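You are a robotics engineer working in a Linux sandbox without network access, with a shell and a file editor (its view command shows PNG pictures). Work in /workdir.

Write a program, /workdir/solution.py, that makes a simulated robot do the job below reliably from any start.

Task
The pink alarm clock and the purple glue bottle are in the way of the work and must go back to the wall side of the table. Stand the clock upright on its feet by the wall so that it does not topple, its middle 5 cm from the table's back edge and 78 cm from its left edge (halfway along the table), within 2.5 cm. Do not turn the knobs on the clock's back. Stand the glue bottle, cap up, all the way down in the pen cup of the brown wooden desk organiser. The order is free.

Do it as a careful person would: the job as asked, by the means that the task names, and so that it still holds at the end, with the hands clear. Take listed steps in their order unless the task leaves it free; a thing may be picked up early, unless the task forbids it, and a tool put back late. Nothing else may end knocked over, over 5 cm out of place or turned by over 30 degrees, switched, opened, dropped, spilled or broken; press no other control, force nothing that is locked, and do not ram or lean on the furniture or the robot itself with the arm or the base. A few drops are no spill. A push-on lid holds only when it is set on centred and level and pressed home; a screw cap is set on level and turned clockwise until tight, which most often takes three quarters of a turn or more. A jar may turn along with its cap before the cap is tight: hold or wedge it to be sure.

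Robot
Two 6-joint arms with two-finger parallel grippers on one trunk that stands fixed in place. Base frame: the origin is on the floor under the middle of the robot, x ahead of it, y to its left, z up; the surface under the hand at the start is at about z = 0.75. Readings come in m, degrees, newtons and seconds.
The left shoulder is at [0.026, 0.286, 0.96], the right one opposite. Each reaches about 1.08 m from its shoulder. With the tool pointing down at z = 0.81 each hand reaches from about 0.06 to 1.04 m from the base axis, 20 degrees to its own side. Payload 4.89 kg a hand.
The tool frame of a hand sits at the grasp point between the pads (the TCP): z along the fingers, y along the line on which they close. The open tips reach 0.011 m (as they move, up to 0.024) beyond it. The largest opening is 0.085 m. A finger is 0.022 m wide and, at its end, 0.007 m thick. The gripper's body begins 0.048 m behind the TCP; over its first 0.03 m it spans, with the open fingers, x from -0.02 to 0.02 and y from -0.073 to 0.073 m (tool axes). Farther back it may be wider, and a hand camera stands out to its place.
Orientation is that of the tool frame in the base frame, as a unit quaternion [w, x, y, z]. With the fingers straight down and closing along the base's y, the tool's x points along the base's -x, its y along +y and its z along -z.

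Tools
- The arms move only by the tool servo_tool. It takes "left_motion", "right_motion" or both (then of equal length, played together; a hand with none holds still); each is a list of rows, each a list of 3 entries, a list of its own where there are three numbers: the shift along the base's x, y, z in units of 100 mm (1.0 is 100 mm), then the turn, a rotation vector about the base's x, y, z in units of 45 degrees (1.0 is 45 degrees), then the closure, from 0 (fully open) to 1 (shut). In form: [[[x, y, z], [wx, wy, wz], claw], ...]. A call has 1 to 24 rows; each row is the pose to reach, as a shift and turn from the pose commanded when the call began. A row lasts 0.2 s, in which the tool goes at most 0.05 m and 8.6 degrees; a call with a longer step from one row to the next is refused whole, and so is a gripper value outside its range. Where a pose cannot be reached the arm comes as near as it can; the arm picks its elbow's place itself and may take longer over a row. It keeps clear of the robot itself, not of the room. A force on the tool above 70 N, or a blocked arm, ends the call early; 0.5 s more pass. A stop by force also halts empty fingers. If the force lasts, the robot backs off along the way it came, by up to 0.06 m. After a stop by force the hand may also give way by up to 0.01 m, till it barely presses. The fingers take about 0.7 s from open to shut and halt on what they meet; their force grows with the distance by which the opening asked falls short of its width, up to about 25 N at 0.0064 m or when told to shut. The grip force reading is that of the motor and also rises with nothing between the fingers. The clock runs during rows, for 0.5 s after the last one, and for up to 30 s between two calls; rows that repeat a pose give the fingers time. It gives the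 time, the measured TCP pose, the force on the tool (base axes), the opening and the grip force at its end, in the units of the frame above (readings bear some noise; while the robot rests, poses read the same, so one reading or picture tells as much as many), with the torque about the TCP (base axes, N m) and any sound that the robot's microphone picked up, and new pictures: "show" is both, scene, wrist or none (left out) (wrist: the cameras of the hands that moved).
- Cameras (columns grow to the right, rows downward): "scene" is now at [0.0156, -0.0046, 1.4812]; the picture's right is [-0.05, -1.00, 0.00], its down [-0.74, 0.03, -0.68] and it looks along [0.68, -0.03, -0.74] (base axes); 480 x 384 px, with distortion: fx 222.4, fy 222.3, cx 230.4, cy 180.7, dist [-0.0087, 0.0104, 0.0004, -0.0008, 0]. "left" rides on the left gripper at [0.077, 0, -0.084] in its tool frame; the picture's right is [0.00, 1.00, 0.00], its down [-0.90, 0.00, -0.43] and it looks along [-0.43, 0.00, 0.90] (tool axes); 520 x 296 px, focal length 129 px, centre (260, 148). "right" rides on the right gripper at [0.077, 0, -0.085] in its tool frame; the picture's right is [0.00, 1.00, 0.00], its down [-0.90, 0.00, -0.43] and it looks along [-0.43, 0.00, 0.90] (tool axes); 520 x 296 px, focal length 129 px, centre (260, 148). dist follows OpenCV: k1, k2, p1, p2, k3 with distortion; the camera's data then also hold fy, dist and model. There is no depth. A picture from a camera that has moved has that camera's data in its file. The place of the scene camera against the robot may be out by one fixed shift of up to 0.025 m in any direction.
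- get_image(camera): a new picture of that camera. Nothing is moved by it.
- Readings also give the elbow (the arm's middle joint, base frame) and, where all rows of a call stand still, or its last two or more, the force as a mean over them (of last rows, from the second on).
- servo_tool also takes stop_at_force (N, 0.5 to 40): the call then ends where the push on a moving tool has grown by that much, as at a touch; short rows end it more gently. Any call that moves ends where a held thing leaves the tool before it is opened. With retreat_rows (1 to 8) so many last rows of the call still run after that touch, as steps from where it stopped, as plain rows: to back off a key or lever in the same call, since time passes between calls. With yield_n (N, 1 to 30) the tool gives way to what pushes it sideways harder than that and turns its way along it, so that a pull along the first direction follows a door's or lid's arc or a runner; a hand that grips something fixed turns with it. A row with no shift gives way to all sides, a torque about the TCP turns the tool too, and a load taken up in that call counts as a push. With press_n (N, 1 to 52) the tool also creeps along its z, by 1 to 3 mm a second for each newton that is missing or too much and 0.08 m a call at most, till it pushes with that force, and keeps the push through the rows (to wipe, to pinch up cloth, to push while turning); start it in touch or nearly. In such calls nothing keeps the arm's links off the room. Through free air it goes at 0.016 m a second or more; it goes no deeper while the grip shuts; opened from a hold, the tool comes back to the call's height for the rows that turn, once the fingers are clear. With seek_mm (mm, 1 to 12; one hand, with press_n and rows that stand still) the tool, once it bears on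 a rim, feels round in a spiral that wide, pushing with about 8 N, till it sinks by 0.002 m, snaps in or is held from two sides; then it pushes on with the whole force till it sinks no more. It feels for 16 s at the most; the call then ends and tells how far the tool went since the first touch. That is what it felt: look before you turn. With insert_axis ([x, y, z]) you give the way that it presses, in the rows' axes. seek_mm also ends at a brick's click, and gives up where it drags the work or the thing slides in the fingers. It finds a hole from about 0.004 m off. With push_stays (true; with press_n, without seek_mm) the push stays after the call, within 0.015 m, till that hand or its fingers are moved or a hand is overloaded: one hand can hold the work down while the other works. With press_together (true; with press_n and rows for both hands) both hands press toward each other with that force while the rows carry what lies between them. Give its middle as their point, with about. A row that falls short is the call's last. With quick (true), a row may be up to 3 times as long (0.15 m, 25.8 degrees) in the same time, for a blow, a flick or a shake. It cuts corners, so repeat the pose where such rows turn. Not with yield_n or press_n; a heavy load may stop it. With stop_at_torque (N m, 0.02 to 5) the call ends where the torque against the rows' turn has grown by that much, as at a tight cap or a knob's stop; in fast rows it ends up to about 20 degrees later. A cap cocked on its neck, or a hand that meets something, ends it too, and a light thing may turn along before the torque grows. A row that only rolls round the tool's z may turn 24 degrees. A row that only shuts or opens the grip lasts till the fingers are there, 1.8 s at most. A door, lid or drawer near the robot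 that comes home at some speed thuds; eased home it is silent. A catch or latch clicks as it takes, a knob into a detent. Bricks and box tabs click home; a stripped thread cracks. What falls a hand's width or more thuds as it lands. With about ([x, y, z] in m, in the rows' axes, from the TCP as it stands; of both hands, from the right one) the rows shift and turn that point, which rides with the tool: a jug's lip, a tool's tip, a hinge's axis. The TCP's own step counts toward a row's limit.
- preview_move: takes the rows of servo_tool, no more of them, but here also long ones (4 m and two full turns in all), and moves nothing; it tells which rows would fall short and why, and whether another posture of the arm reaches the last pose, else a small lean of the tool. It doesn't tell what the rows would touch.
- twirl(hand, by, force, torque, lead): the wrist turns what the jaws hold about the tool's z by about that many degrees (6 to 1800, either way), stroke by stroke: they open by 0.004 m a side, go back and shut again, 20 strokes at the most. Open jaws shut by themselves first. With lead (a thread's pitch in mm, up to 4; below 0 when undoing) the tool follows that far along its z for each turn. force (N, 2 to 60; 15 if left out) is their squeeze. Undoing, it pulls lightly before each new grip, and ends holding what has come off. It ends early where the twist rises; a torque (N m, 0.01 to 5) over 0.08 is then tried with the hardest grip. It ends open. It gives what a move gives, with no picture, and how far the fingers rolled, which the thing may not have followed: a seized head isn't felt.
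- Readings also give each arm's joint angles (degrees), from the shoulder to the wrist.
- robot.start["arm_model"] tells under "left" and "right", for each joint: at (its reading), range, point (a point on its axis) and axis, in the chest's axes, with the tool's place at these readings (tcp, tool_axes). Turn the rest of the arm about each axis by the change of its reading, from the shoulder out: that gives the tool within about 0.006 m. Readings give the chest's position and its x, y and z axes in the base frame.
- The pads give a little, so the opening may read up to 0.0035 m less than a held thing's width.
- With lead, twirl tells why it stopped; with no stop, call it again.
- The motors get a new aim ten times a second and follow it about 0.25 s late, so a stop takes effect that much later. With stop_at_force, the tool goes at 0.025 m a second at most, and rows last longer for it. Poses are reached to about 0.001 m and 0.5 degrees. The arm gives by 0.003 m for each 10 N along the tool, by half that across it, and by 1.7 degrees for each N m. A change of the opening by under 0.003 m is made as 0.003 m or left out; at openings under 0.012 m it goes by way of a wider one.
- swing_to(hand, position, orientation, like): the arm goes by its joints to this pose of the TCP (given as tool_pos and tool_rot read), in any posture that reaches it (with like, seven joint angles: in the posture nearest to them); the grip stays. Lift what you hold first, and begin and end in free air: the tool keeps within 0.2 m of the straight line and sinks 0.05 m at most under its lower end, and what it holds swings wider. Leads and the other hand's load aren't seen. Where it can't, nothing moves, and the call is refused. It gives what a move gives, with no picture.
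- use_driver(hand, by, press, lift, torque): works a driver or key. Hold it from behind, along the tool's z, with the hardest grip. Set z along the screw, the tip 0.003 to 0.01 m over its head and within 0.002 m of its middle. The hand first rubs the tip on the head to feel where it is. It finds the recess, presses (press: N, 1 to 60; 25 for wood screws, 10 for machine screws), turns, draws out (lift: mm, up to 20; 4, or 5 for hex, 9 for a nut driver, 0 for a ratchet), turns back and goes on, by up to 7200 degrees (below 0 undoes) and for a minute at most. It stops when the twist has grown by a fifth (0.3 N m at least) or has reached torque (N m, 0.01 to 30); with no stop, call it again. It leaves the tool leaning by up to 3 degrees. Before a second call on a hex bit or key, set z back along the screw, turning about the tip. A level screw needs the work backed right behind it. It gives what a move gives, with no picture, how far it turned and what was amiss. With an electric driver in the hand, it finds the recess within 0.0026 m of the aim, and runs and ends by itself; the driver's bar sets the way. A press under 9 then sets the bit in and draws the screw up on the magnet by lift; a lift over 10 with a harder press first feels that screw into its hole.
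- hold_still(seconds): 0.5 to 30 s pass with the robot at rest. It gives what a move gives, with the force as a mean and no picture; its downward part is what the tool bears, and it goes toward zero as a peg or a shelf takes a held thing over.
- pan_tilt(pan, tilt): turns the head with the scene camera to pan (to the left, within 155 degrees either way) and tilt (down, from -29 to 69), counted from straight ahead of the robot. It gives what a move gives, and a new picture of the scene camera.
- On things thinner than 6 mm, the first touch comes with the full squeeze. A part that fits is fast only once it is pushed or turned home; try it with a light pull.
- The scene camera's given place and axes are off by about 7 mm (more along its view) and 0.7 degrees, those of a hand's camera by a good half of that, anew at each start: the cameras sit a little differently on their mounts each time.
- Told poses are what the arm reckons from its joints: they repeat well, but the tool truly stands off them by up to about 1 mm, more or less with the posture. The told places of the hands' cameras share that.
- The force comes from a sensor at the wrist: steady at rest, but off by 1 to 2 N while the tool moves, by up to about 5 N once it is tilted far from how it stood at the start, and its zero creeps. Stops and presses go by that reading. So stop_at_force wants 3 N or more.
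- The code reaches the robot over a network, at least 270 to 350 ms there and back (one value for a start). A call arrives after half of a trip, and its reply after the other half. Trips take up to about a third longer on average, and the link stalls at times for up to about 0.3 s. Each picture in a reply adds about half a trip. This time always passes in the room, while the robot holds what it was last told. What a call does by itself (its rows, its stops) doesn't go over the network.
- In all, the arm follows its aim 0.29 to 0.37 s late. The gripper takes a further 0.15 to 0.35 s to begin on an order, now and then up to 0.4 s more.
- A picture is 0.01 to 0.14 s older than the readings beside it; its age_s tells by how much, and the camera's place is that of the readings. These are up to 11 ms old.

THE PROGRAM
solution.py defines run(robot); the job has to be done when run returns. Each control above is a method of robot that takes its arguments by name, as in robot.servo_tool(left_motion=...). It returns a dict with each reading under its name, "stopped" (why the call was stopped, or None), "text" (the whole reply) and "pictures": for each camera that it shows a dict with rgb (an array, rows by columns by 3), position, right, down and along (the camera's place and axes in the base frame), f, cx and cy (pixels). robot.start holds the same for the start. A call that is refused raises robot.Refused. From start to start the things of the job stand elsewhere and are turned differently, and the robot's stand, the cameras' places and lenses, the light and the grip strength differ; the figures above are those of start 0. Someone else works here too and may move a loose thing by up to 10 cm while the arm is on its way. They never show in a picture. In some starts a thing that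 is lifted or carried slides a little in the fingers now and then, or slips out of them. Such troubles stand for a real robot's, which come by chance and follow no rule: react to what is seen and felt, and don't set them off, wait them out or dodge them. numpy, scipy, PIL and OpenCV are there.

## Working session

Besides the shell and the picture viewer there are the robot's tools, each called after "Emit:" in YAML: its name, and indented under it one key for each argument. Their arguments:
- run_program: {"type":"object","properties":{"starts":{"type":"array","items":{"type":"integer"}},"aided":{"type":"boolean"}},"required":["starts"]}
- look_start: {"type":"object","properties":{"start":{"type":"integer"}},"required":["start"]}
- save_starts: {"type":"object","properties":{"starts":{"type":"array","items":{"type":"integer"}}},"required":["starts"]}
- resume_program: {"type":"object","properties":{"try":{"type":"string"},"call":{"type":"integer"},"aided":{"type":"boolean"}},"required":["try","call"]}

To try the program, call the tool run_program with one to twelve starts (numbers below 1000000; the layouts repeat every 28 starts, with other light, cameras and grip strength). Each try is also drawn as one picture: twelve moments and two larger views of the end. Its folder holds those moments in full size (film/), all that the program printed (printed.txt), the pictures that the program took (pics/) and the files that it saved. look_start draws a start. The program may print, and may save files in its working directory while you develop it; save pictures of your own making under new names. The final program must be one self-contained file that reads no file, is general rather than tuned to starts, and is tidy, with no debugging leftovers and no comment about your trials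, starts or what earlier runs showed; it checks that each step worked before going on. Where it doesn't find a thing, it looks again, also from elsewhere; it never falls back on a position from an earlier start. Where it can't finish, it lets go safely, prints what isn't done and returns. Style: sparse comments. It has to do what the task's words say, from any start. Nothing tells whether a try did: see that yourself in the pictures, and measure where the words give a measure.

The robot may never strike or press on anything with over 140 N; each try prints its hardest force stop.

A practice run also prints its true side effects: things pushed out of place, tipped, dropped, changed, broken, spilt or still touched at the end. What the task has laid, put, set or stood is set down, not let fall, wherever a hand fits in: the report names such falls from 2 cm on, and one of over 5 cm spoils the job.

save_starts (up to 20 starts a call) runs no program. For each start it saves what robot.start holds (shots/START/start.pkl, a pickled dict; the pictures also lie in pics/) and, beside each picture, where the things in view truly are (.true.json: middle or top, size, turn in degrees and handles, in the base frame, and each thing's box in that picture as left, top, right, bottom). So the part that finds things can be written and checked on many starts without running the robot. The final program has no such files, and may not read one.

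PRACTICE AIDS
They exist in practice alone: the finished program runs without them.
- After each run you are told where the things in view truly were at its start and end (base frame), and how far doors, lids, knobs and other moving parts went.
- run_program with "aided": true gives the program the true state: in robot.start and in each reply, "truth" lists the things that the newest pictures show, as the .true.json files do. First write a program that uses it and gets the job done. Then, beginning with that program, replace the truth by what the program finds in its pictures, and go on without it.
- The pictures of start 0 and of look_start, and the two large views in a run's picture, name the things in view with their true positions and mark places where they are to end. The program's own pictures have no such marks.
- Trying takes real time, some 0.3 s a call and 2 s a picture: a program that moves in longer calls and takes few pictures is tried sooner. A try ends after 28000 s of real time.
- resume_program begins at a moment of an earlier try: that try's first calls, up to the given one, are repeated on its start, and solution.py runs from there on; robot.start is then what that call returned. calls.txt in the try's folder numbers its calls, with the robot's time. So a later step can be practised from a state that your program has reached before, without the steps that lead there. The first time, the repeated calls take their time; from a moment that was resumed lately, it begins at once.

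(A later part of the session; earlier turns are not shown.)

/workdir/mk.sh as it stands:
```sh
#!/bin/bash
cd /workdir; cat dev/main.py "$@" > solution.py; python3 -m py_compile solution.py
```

Emit:
run_program:
  starts: [95,100,101,112,113,114,115,116,117,118,119,120]

```text
start 95: the program ran to its end; ended at 138 s after 75 calls; force stops 0; side effects: none; picture: runs/044_start95/film.png
truly, at the start (base frame, m): alarm clock middle [0.46, -0.091, 0.821], turned -90.0 degrees; work table middle [0.599, 0.12, 0.375], turned -90.0 degrees; glue bottle middle [0.276, 0.018, 0.818], turned -176.0 degrees; organiser pen cup top [0.966, -0.134, 0.754], turned -90.0 degrees; checker test key middle [0.588, -0.335, 0.794], slid to -0.0 (shut 0.0, open 0.003); checker power switch middle [0.588, -0.297, 0.791], turned to -12.0 degrees (shut -12.0, open 12.0); clip checker middle [0.615, -0.335, 0.778], turned -90.0 degrees; smoky storage box middle [0.835, -0.415, 0.825], turned -90.0 degrees; flexible wire lead middle [0.541, 0.136, 0.754], turned 80.0 degrees; stiff wire lead middle [0.74, 0.382, 0.769], turned -173.0 degrees; flexible wire lead middle [0.704, -0.324, 0.754], turned 177.0 degrees; flexible wire lead middle [0.717, -0.33, 0.754], turned 175.0 degrees; flexible wire lead middle [0.691, -0.318, 0.754], turned 179.0 degrees; flexible wire lead middle [0.678, -0.312, 0.754], turned -178.0 degrees; stiff wire lead middle [0.741, 0.396, 0.765], turned 159.0 degrees; flexible wire lead middle [0.73, -0.312, 0.754], turned 173.0 degrees
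truly, at the end (base frame, m): alarm clock middle [0.957, 0.123, 0.821], turned -90.0 degrees; work table middle [0.599, 0.12, 0.375], turned -90.0 degrees; glue bottle middle [0.967, -0.13, 0.822], turned -135.0 degrees; organiser pen cup top [0.966, -0.134, 0.754], turned -90.0 degrees
truly, parts that move: checker test key slides from 0 (shut) to 3 (open) mm: -0 at the start, -0 to -0 on the way, -0 at the end; checker power switch turns from -12 (shut) to 12 (open) degrees: -12 at the start, -12 to -12 on the way, -12 at the end; organiser upper drawer slides from 0 (shut) to 42 (open) mm: 0 at the start, 0 to 0 on the way, 0 at the end; organiser lower drawer slides from 0 (shut) to 42 (open) mm: 0 at the start, 0 to 0 on the way, 0 at the end

start 100: the program ran to its end; ended at 144 s after 76 calls; force stops 0; side effects: none; picture: runs/044_start100/film.png
truly, at the start (base frame, m): alarm clock middle [0.46, -0.141, 0.821], turned -90.0 degrees; work table middle [0.599, 0.07, 0.375], turned -90.0 degrees; glue bottle middle [0.371, 0.238, 0.818], turned 19.0 degrees; organiser pen cup top [0.966, -0.184, 0.754], turned -90.0 degrees; alarm switch middle [0.482, -0.136, 0.831], slid to 0.0 (shut 0.0, open 0.009); clock time knob middle [0.483, -0.157, 0.813], turned to -0.0 degrees (shut 0.0, open 360.0); clock alarm knob middle [0.483, -0.125, 0.813], turned to -0.0 degrees (shut 0.0, open 360.0); pass tray middle [0.503, -0.247, 0.763], turned -90.0 degrees; checker power switch middle [0.588, -0.347, 0.791], turned to -12.0 degrees (shut -12.0, open 12.0); flexible wire lead middle [0.575, -0.04, 0.783], turned 122.0 degrees; checker test key middle [0.588, -0.385, 0.794], slid to -0.0 (shut 0.0, open 0.003); flexible wire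 lead middle [0.601, -0.04, 0.775], turned 135.0 degrees; clip checker middle [0.615, -0.385, 0.778], turned -90.0 degrees; stiff wire lead middle [0.74, 0.332, 0.769], turned -173.0 degrees; stiff wire lead middle [0.695, 0.39, 0.77], turned -11.0 degrees; banded lead hank middle [0.611, -0.008, 0.769], turned -90.0 degrees
truly, at the end (base frame, m): alarm clock middle [0.956, 0.075, 0.821], turned -89.0 degrees; work table middle [0.599, 0.07, 0.375], turned -90.0 degrees; glue bottle middle [0.967, -0.179, 0.822], turned -46.0 degrees; organiser pen cup top [0.966, -0.184, 0.754], turned -90.0 degrees
truly, parts that move: alarm switch slides from 0 (shut) to 9 (open) mm: 0 at the start, 0 to 0 on the way, 0 at the end; clock time knob turns from 0 (shut) to 360 (open) degrees: -0 at the start, -0 to -0 on the way, -0 at the end; clock alarm knob turns from 0 (shut) to 360 (open) degrees: -0 at the start, -0 to -0 on the way, -0 at the end; checker power switch turns from -12 (shut) to 12 (open) degrees: -12 at the start, -12 to -12 on the way, -12 at the end; checker test key slides from 0 (shut) to 3 (open) mm: -0 at the start, -0 to -0 on the way, -0 at the end; organiser upper drawer slides from 0 (shut) to 42 (open) mm: 0 at the start, 0 to 0 on the way, 0 at the end; organiser lower drawer slides from 0 (shut) to 42 (open) mm: 0 at the start, 0 to 0 on the way, 0 at the end

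start 101: the program ran to its end; ended at 141 s after 76 calls; force stops 0; side effects: none; picture: runs/044_start101/film.png
truly, at the start (base frame, m): alarm clock middle [0.46, -0.041, 0.821], turned -90.0 degrees; work table middle [0.599, 0.17, 0.375], turned -90.0 degrees; glue bottle middle [0.431, 0.284, 0.818], turned 139.0 degrees; organiser pen cup top [0.966, -0.084, 0.754], turned -90.0 degrees; checker power switch middle [0.588, -0.247, 0.791], turned to -12.0 degrees (shut -12.0, open 12.0); clock time knob middle [0.483, -0.057, 0.813], turned to -0.0 degrees (shut 0.0, open 360.0); checker test key middle [0.588, -0.285, 0.794], slid to -0.0 (shut 0.0, open 0.003); clock alarm knob middle [0.483, -0.025, 0.813], turned to -0.0 degrees (shut 0.0, open 360.0); pass tray middle [0.503, -0.147, 0.763], turned -90.0 degrees; clip checker middle [0.615, -0.285, 0.778], turned -90.0 degrees; stiff wire lead middle [0.74, 0.432, 0.769], turned -173.0 degrees; stiff wire lead middle [0.741, 0.446, 0.765], turned 159.0 degrees; stiff wire lead middle [0.715, 0.471, 0.766], turned -35.0 degrees; stiff wire lead middle [0.695, 0.49, 0.77], turned -11.0 degrees; rework tray middle [0.503, -0.327, 0.763], turned -90.0 degrees; stiff wire lead middle [0.727, 0.486, 0.772], turned -168.0 degrees
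truly, at the end (base frame, m): alarm clock middle [0.955, 0.174, 0.821], turned -91.0 degrees; work table middle [0.599, 0.17, 0.375], turned -90.0 degrees; glue bottle middle [0.967, -0.078, 0.822], turned 73.0 degrees; organiser pen cup top [0.966, -0.084, 0.754], turned -90.0 degrees
truly, parts that move: checker power switch turns from -12 (shut) to 12 (open) degrees: -12 at the start, -12 to -12 on the way, -12 at the end; clock time knob turns from 0 (shut) to 360 (open) degrees: -0 at the start, -0 to -0 on the way, -0 at the end; checker test key slides from 0 (shut) to 3 (open) mm: -0 at the start, -0 to -0 on the way, -0 at the end; clock alarm knob turns from 0 (shut) to 360 (open) degrees: -0 at the start, -0 to -0 on the way, -0 at the end; organiser upper drawer slides from 0 (shut) to 42 (open) mm: 0 at the start, 0 to 0 on the way, 0 at the end; organiser lower drawer slides from 0 (shut) to 42 (open) mm: 0 at the start, 0 to 0 on the way, 0 at the end

start 112: the program ran to its end; ended at 144 s after 77 calls; force stops 0; side effects: none; picture: runs/044_start112/film.png
truly, at the start (base frame, m): alarm clock middle [0.51, -0.241, 0.821], turned -90.0 degrees; work table middle [0.648, -0.03, 0.375], turned -90.0 degrees; glue bottle middle [0.293, 0.082, 0.818], turned -15.0 degrees; organiser pen cup top [1.016, -0.284, 0.754], turned -90.0 degrees; clock alarm knob middle [0.533, -0.225, 0.813], turned to -0.0 degrees (shut 0.0, open 360.0); checker power switch middle [0.638, -0.447, 0.791], turned to -12.0 degrees (shut -12.0, open 12.0); pass tray middle [0.553, -0.347, 0.763], turned -90.0 degrees; checker test key middle [0.638, -0.485, 0.794], slid to -0.0 (shut 0.0, open 0.003); clip checker middle [0.665, -0.485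, 0.778], turned -90.0 degrees; flexible wire lead middle [0.625, -0.141, 0.783], turned 122.0 degrees; flexible wire lead middle [0.591, -0.014, 0.754], turned 80.0 degrees; flexible wire lead middle [0.651, -0.14, 0.775], turned 135.0 degrees; flexible wire lead middle [0.728, -0.462, 0.754], turned -178.0 degrees; flexible wire lead middle [0.741, -0.468, 0.754], turned 179.0 degrees; rework tray middle [0.553, -0.527, 0.763], turned -90.0 degrees; stiff wire lead middle [0.79, 0.232, 0.769], turned -173.0 degrees
truly, at the end (base frame, m): alarm clock middle [1.006, -0.026, 0.821], turned -88.0 degrees; work table middle [0.648, -0.03, 0.375], turned -90.0 degrees; glue bottle middle [1.017, -0.279, 0.822], turned 17.0 degrees; organiser pen cup top [1.016, -0.284, 0.754], turned -90.0 degrees
truly, parts that move: clock alarm knob turns from 0 (shut) to 360 (open) degrees: -0 at the start, -0 to -0 on the way, -0 at the end; checker power switch turns from -12 (shut) to 12 (open) degrees: -12 at the start, -12 to -12 on the way, -12 at the end; checker test key slides from 0 (shut) to 3 (open) mm: -0 at the start, -0 to -0 on the way, -0 at the end; organiser upper drawer slides from 0 (shut) to 42 (open) mm: 0 at the start, 0 to 0 on the way, 0 at the end; organiser lower drawer slides from 0 (shut) to 42 (open) mm: 0 at the start, 0 to 0 on the way, 0 at the end

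start 113: the program ran to its end; ended at 146 s after 86 calls; force stops 0; side effects: none; picture: runs/044_start113/film.png
truly, at the start (base frame, m): alarm clock middle [0.51, -0.091, 0.821], turned -90.0 degrees; work table middle [0.649, 0.12, 0.375], turned -90.0 degrees; glue bottle middle [0.354, 0.021, 0.818], turned 148.0 degrees; organiser pen cup top [1.016, -0.134, 0.754], turned -90.0 degrees; checker power switch middle [0.638, -0.297, 0.791], turned to -12.0 degrees (shut -12.0, open 12.0); checker test key middle [0.638, -0.335, 0.794], slid to -0.0 (shut 0.0, open 0.003); pass tray middle [0.553, -0.197, 0.763], turned -90.0 degrees; clip checker middle [0.665, -0.335, 0.778], turned -90.0 degrees; rework tray middle [0.553, -0.377, 0.763], turned -90.0 degrees; flexible wire lead middle [0.728, -0.312, 0.754], turned -178.0 degrees; flexible wire lead middle [0.591, 0.136, 0.754], turned 80.0 degrees; flexible wire lead middle [0.741, -0.318, 0.754], turned 179.0 degrees; flexible wire lead middle [0.754, -0.324, 0.754], turned 177.0 degrees; flexible wire lead middle [0.767, -0.33, 0.754], turned 175.0 degrees; banded lead hank middle [0.661, 0.042, 0.769], turned -90.0 degrees; flexible wire lead middle [0.625, 0.009, 0.783], turned 122.0 degrees
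truly, at the end (base frame, m): alarm clock middle [1.007, 0.123, 0.821], turned -91.0 degrees; work table middle [0.649, 0.12, 0.375], turned -90.0 degrees; glue bottle middle [1.016, -0.127, 0.822], turned -179.0 degrees; organiser pen cup top [1.016, -0.134, 0.754], turned -90.0 degrees
truly, parts that move: checker power switch turns from -12 (shut) to 12 (open) degrees: -12 at the start, -12 to -12 on the way, -12 at the end; checker test key slides from 0 (shut) to 3 (open) mm: -0 at the start, -0 to -0 on the way, -0 at the end; organiser upper drawer slides from 0 (shut) to 42 (open) mm: 0 at the start, 0 to 0 on the way, 0 at the end; organiser lower drawer slides from 0 (shut) to 42 (open) mm: 0 at the start, 0 to 0 on the way, 0 at the end

start 114: the program ran to its end; ended at 141 s after 76 calls; force stops 0; side effects: none; picture: runs/044_start114/film.png
truly, at the start (base frame, m): alarm clock middle [0.46, -0.091, 0.821], turned -90.0 degrees; work table middle [0.599, 0.12, 0.375], turned -90.0 degrees; glue bottle middle [0.328, -0.082, 0.818], turned -136.0 degrees; organiser pen cup top [0.966, -0.134, 0.754], turned -90.0 degrees; flexible wire lead middle [0.541, 0.136, 0.754], turned 80.0 degrees; checker power switch middle [0.588, -0.297, 0.791], turned to -12.0 degrees (shut -12.0, open 12.0); banded lead hank middle [0.611, 0.042, 0.769], turned -90.0 degrees; checker test key middle [0.588, -0.335, 0.794], slid to -0.0 (shut 0.0, open 0.003); flexible wire lead middle [0.575, 0.01, 0.783], turned 122.0 degrees; flexible wire lead middle [0.601, 0.01, 0.775], turned 135.0 degrees; clip checker middle [0.615, -0.335, 0.778], turned -90.0 degrees; pass tray middle [0.503, -0.197, 0.763], turned -90.0 degrees; clock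 alarm knob middle [0.483, -0.075, 0.813], turned to -0.0 degrees (shut 0.0, open 360.0); rework tray middle [0.503, -0.377, 0.763], turned -90.0 degrees; flexible wire lead middle [0.678, -0.312, 0.754], turned -178.0 degrees; flexible wire lead middle [0.691, -0.318, 0.754], turned 179.0 degrees
truly, at the end (base frame, m): alarm clock middle [0.955, 0.123, 0.821], turned -89.0 degrees; work table middle [0.599, 0.12, 0.375], turned -90.0 degrees; glue bottle middle [0.966, -0.128, 0.822], turned -102.0 degrees; organiser pen cup top [0.966, -0.134, 0.754], turned -90.0 degrees
truly, parts that move: checker power switch turns from -12 (shut) to 12 (open) degrees: -12 at the start, -12 to -12 on the way, -12 at the end; checker test key slides from 0 (shut) to 3 (open) mm: -0 at the start, -0 to -0 on the way, -0 at the end; clock alarm knob turns from 0 (shut) to 360 (open) degrees: -0 at the start, -0 to -0 on the way, -0 at the end; organiser upper drawer slides from 0 (shut) to 42 (open) mm: 0 at the start, 0 to 0 on the way, 0 at the end; organiser lower drawer slides from 0 (shut) to 42 (open) mm: 0 at the start, 0 to 0 on the way, 0 at the end

start 115: the program ran to its end; ended at 146 s after 76 calls; force stops 0; side effects: none; picture: runs/044_start115/film.png
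truly, at the start (base frame, m): alarm clock middle [0.46, -0.141, 0.821], turned -90.0 degrees; work table middle [0.599, 0.07, 0.375], turned -90.0 degrees; glue bottle middle [0.423, 0.136, 0.818], turned 127.0 degrees; organiser pen cup top [0.966, -0.184, 0.754], turned -90.0 degrees; stiff wire lead middle [0.74, 0.332, 0.769], turned -173.0 degrees; stiff wire lead middle [0.741, 0.346, 0.765], turned 159.0 degrees; checker power switch middle [0.588, -0.347, 0.791], turned to -12.0 degrees (shut -12.0, open 12.0); flexible wire lead middle [0.776, 0.036, 0.788], turned 141.0 degrees; flexible wire lead middle [0.861, 0.275, 0.754], turned -72.0 degrees; flexible wire lead middle [0.913, 0.212, 0.788], turned -83.0 degrees; stiff wire lead middle [0.783, 0.347, 0.764], turned 5.0 degrees; stiff wire lead middle [0.715, 0.371, 0.766], turned -35.0 degrees; stiff wire lead middle [0.802, 0.325, 0.755], turned -72.0 degrees; flexible wire lead middle [0.923, 0.18, 0.79], turned -101.0 degrees; connector housing middle [0.876, 0.299, 0.754], turned 174.0 degrees; flexible wire lead middle [0.784, 0.021, 0.786], turned 149.0 degrees
truly, at the end (base frame, m): alarm clock middle [0.954, 0.074, 0.821], turned -89.0 degrees; work table middle [0.599, 0.07, 0.375], turned -90.0 degrees; glue bottle middle [0.966, -0.178, 0.822], turned 130.0 degrees; organiser pen cup top [0.966, -0.184, 0.754], turned -90.0 degrees
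truly, parts that move: checker power switch turns from -12 (shut) to 12 (open) degrees: -12 at the start, -12 to -12 on the way, -12 at the end; checker test key slides from 0 (shut) to 3 (open) mm: -0 at the start, -0 to -0 on the way, -0 at the end; organiser upper drawer slides from 0 (shut) to 42 (open) mm: 0 at the start, 0 to 0 on the way, 0 at the end; organiser lower drawer slides from 0 (shut) to 42 (open) mm: 0 at the start, 0 to 0 on the way, 0 at the end

start 116: the program ran to its end; ended at 142 s after 76 calls; force stops 0; side effects: none; picture: runs/044_start116/film.png
truly, at the start (base frame, m): alarm clock middle [0.46, -0.091, 0.821], turned -90.0 degrees; work table middle [0.599, 0.12, 0.375], turned -90.0 degrees; glue bottle middle [0.392, 0.139, 0.818], turned -168.0 degrees; organiser pen cup top [0.966, -0.134, 0.754], turned -90.0 degrees; stiff wire lead middle [0.74, 0.382, 0.769], turned -173.0 degrees; checker power switch middle [0.588, -0.297, 0.791], turned to -12.0 degrees (shut -12.0, open 12.0); stiff wire lead middle [0.741, 0.396, 0.765], turned 159.0 degrees; checker test key middle [0.588, -0.335, 0.794], slid to -0.0 (shut 0.0, open 0.003); stiff wire lead middle [0.715, 0.421, 0.766], turned -35.0 degrees; stiff wire lead middle [0.727, 0.436, 0.772], turned -168.0 degrees; stiff wire lead middle [0.695, 0.44, 0.77], turned -11.0 degrees; stiff wire lead middle [0.707, 0.449, 0.77], turned -167.0 degrees; stiff wire lead middle [0.783, 0.397, 0.764], turned 5.0 degrees; stiff wire lead middle [0.714, 0.438, 0.762], turned 31.0 degrees; stiff wire lead middle [0.694, 0.466, 0.775], turned -179.0 degrees; stiff wire lead middle [0.745, 0.424, 0.761], turned 7.0 degrees
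truly, at the end (base frame, m): alarm clock middle [0.957, 0.123, 0.821], turned -90.0 degrees; work table middle [0.599, 0.12, 0.375], turned -90.0 degrees; glue bottle middle [0.966, -0.129, 0.822], turned -164.0 degrees; organiser pen cup top [0.966, -0.134, 0.754], turned -90.0 degrees
truly, parts that move: checker power switch turns from -12 (shut) to 12 (open) degrees: -12 at the start, -12 to -12 on the way, -12 at the end; checker test key slides from 0 (shut) to 3 (open) mm: -0 at the start, -0 to -0 on the way, -0 at the end; organiser upper drawer slides from 0 (shut) to 42 (open) mm: 0 at the start, 0 to 0 on the way, 0 at the end; organiser lower drawer slides from 0 (shut) to 42 (open) mm: 0 at the start, 0 to 0 on the way, 0 at the end

start 117: the program ran to its end; ended at 147 s after 76 calls; force stops 0; side effects: none; picture: runs/044_start117/film.png
truly, at the start (base frame, m): alarm clock middle [0.46, -0.091, 0.821], turned -90.0 degrees; work table middle [0.599, 0.12, 0.375], turned -90.0 degrees; glue bottle middle [0.27, -0.063, 0.818], turned 150.0 degrees; organiser pen cup top [0.966, -0.134, 0.754], turned -90.0 degrees; checker power switch middle [0.588, -0.297, 0.791], turned to -12.0 degrees (shut -12.0, open 12.0); checker test key middle [0.588, -0.335, 0.794], slid to -0.0 (shut 0.0, open 0.003); clip checker middle [0.615, -0.335, 0.778], turned -90.0 degrees; flexible wire lead middle [0.678, -0.312, 0.754], turned -178.0 degrees; flexible wire lead middle [0.691, -0.318, 0.754], turned 179.0 degrees; flexible wire lead middle [0.704, -0.324, 0.754], turned 177.0 degrees; flexible wire lead middle [0.73, -0.312, 0.754], turned 173.0 degrees; flexible wire lead middle [0.717, -0.33, 0.754], turned 175.0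 degrees; insulating tape roll middle [0.8, -0.34, 0.763], turned -90.0 degrees; retainer clip middle [0.628, 0.193, 0.776], turned 36.0 degrees; retainer clip middle [0.589, 0.219, 0.771], turned 23.0 degrees; smoky storage box middle [0.835, -0.415, 0.825], turned -90.0 degrees
truly, at the end (base frame, m): alarm clock middle [0.957, 0.125, 0.821], turned -90.0 degrees; work table middle [0.599, 0.12, 0.375], turned -90.0 degrees; glue bottle middle [0.967, -0.128, 0.822], turned -162.0 degrees; organiser pen cup top [0.966, -0.134, 0.754], turned -90.0 degrees
truly, parts that move: checker power switch turns from -12 (shut) to 12 (open) degrees: -12 at the start, -12 to -12 on the way, -12 at the end; checker test key slides from 0 (shut) to 3 (open) mm: -0 at the start, -0 to -0 on the way, -0 at the end; organiser upper drawer slides from 0 (shut) to 42 (open) mm: 0 at the start, 0 to 0 on the way, 0 at the end; organiser lower drawer slides from 0 (shut) to 42 (open) mm: 0 at the start, 0 to 0 on the way, 0 at the end

start 118: the program ran to its end; ended at 154 s after 77 calls; force stops 0; side effects: none; picture: runs/044_start118/film.png
truly, at the start (base frame, m): alarm clock middle [0.46, -0.091, 0.821], turned -90.0 degrees; work table middle [0.599, 0.12, 0.375], turned -90.0 degrees; glue bottle middle [0.276, 0.215, 0.818], turned 32.0 degrees; organiser pen cup top [0.966, -0.134, 0.754], turned -90.0 degrees; checker power switch middle [0.588, -0.297, 0.791], turned to -12.0 degrees (shut -12.0, open 12.0); checker test key middle [0.588, -0.335, 0.794], slid to -0.0 (shut 0.0, open 0.003); clip checker middle [0.615, -0.335, 0.778], turned -90.0 degrees; alarm switch middle [0.482, -0.086, 0.831], slid to 0.0 (shut 0.0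, open 0.009); clock time knob middle [0.483, -0.107, 0.813], turned to -0.0 degrees (shut 0.0, open 360.0); flexible wire lead middle [0.678, -0.312, 0.754], turned -178.0 degrees; pass tray middle [0.503, -0.197, 0.763], turned -90.0 degrees; stiff wire lead middle [0.74, 0.382, 0.769], turned -173.0 degrees; flexible wire lead middle [0.691, -0.318, 0.754], turned 179.0 degrees; flexible wire lead middle [0.704, -0.324, 0.754], turned 177.0 degrees; stiff wire lead middle [0.741, 0.396, 0.765], turned 159.0 degrees; stiff wire lead middle [0.695, 0.44, 0.77], turned -11.0 degrees
truly, at the end (base frame, m): alarm clock middle [0.957, 0.123, 0.821], turned -91.0 degrees; work table middle [0.599, 0.12, 0.375], turned -90.0 degrees; glue bottle middle [0.967, -0.128, 0.822], turned -74.0 degrees; organiser pen cup top [0.966, -0.134, 0.754], turned -90.0 degrees
truly, parts that move: checker power switch turns from -12 (shut) to 12 (open) degrees: -12 at the start, -12 to -12 on the way, -12 at the end; checker test key slides from 0 (shut) to 3 (open) mm: -0 at the start, -0 to -0 on the way, -0 at the end; alarm switch slides from 0 (shut) to 9 (open) mm: 0 at the start, 0 to 0 on the way, 0 at the end; clock time knob turns from 0 (shut) to 360 (open) degrees: -0 at the start, -0 to -0 on the way, -0 at the end; clock alarm knob turns from 0 (shut) to 360 (open) degrees: -0 at the start, -0 to -0 on the way, -0 at the end; organiser upper drawer slides from 0 (shut) to 42 (open) mm: 0 at the start, 0 to 0 on the way, 0 at the end; organiser lower drawer slides from 0 (shut) to 42 (open) mm: 0 at the start, 0 to 0 on the way, 0 at the end

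start 119: the program ran to its end; ended at 221 s after 119 calls; force stops 0; side effects: none; picture: runs/044_start119/film.png
truly, at the start (base frame, m): alarm clock middle [0.46, -0.041, 0.821], turned -90.0 degrees; work table middle [0.599, 0.17, 0.375], turned -90.0 degrees; glue bottle middle [0.38, 0.086, 0.818], turned -32.0 degrees; organiser pen cup top [0.966, -0.084, 0.754], turned -90.0 degrees; checker power switch middle [0.588, -0.247, 0.791], turned to -12.0 degrees (shut -12.0, open 12.0); checker test key middle [0.588, -0.285, 0.794], slid to -0.0 (shut 0.0, open 0.003); pass tray middle [0.503, -0.147, 0.763], turned -90.0 degrees; clip checker middle [0.615, -0.285, 0.778], turned -90.0 degrees; flexible wire lead middle [0.541, 0.186, 0.754], turned 80.0 degrees; glue bottle cap middle [0.38, 0.086, 0.88], turned -32.0 degrees; rework tray middle [0.503, -0.327, 0.763], turned -90.0 degrees; banded lead hank middle [0.611, 0.092, 0.769], turned -90.0 degrees; flexible wire lead middle [0.575, 0.06, 0.783], turned 122.0 degrees; flexible wire lead middle [0.678, -0.262, 0.754], turned -178.0 degrees; flexible wire lead middle [0.776, 0.136, 0.788], turned 141.0 degrees; flexible wire lead middle [0.691, -0.268, 0.754], turned 179.0 degrees
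truly, at the end (base frame, m): alarm clock middle [0.955, 0.174, 0.821], turned -90.0 degrees; work table middle [0.599, 0.17, 0.375], turned -90.0 degrees; glue bottle middle [0.967, -0.079, 0.822], turned -133.0 degrees; organiser pen cup top [0.966, -0.084, 0.754], turned -90.0 degrees
truly, parts that move: checker power switch turns from -12 (shut) to 12 (open) degrees: -12 at the start, -12 to -12 on the way, -12 at the end; checker test key slides from 0 (shut) to 3 (open) mm: -0 at the start, -0 to -0 on the way, -0 at the end; organiser upper drawer slides from 0 (shut) to 42 (open) mm: 0 at the start, 0 to 0 on the way, 0 at the end; organiser lower drawer slides from 0 (shut) to 42 (open) mm: 0 at the start, 0 to 0 on the way, 0 at the end; clock alarm knob turns from 0 (shut) to 360 (open) degrees: -0 at the start, -0 to -0 on the way, -0 at the end; alarm switch slides from 0 (shut) to 9 (open) mm: 0 at the start, 0 to 0 on the way, 0 at the end; clock time knob turns from 0 (shut) to 360 (open) degrees: -0 at the start, -0 to -0 on the way, -0 at the end
standing the glue bottle in the pen cup: it slipped out of the fingers
standing the alarm clock by the wall: it slipped out of the fingers

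start 120: the program ran to its end; ended at 146 s after 75 calls; force stops 0; side effects: none; picture: runs/044_start120/film.png
truly, at the start (base frame, m): alarm clock middle [0.46, -0.291, 0.821], turned -90.0 degrees; work table middle [0.599, -0.08, 0.375], turned -90.0 degrees; glue bottle middle [0.314, 0.107, 0.818], turned -147.0 degrees; organiser pen cup top [0.966, -0.334, 0.754], turned -90.0 degrees; checker power switch middle [0.588, -0.497, 0.791], turned to -12.0 degrees (shut -12.0, open 12.0); pass tray middle [0.503, -0.397, 0.763], turned -90.0 degrees; checker test key middle [0.588, -0.535, 0.794], slid to -0.0 (shut 0.0, open 0.003); clip checker middle [0.615, -0.535, 0.778], turned -90.0 degrees; rework tray middle [0.503, -0.577, 0.763], turned -90.0 degrees; flexible wire lead middle [0.678, -0.512, 0.754], turned -178.0 degrees; flexible wire lead middle [0.575, -0.19, 0.783], turned 122.0 degrees; glue bottle cap middle [0.314, 0.107, 0.88], turned -147.0 degrees; flexible wire lead middle [0.691, -0.518, 0.754], turned 179.0 degrees; flexible wire lead middle [0.601, -0.19, 0.775], turned 135.0 degrees; flexible wire lead middle [0.704, -0.524, 0.754], turned 177.0 degrees; flexible wire lead middle [0.717, -0.53, 0.754], turned 175.0 degrees
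truly, at the end (base frame, m): alarm clock middle [0.954, -0.072, 0.821], turned -90.0 degrees; work table middle [0.599, -0.08, 0.375], turned -90.0 degrees; glue bottle middle [0.967, -0.329, 0.822], turned -101.0 degrees; organiser pen cup top [0.966, -0.334, 0.754], turned -90.0 degrees
truly, parts that move: checker power switch turns from -12 (shut) to 12 (open) degrees: -12 at the start, -12 to -12 on the way, -12 at the end; checker test key slides from 0 (shut) to 3 (open) mm: -0 at the start, -0 to -0 on the way, -0 at the end; organiser upper drawer slides from 0 (shut) to 42 (open) mm: 0 at the start, 0 to 0 on the way, 0 at the end; organiser lower drawer slides from 0 (shut) to 42 (open) mm: 0 at the start, 0 to 0 on the way, 0 at the end
```

```bash
cd /workdir; ./mk.sh; cmp solution.py dev/main.py && echo same; wc -l solution.py; awk 'length>120' solution.py; grep -n -e '#' -e 'open(' -e import solution.py
```

```text
same
876 solution.py
5:from contextlib import suppress
6:from itertools import product
8:import cv2
9:import numpy as np
10:from scipy.ndimage import map_coordinates, uniform_filter
11:from scipy.optimize import least_squares
12:from scipy.spatial.transform import Rotation
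30:# Geometry
98:# Pictures
212:# Things
389:        # The tips go just past the axis, to stay clear of the pens, and far enough below the shoulder for a slide.
419:        # Standing, it is taken lightly by the bells; lying, firmly by the case. Both are far from the knobs.
457:# Arms
528:    def open(self, opening=FULL_OPENING):
538:            self.open(min(FULL_OPENING, max(self.asked, self.opening + 0.008)))
540:        self.open()
591:# The job
726:        arm.open(thing.ajar)
795:            # The pens take up the front and the right of the cup.
817:            # The fingers don't fit into the cup: they stop just over its rim.
831:            # A little toward the wall, the feet stay clear of what lies in front.
```

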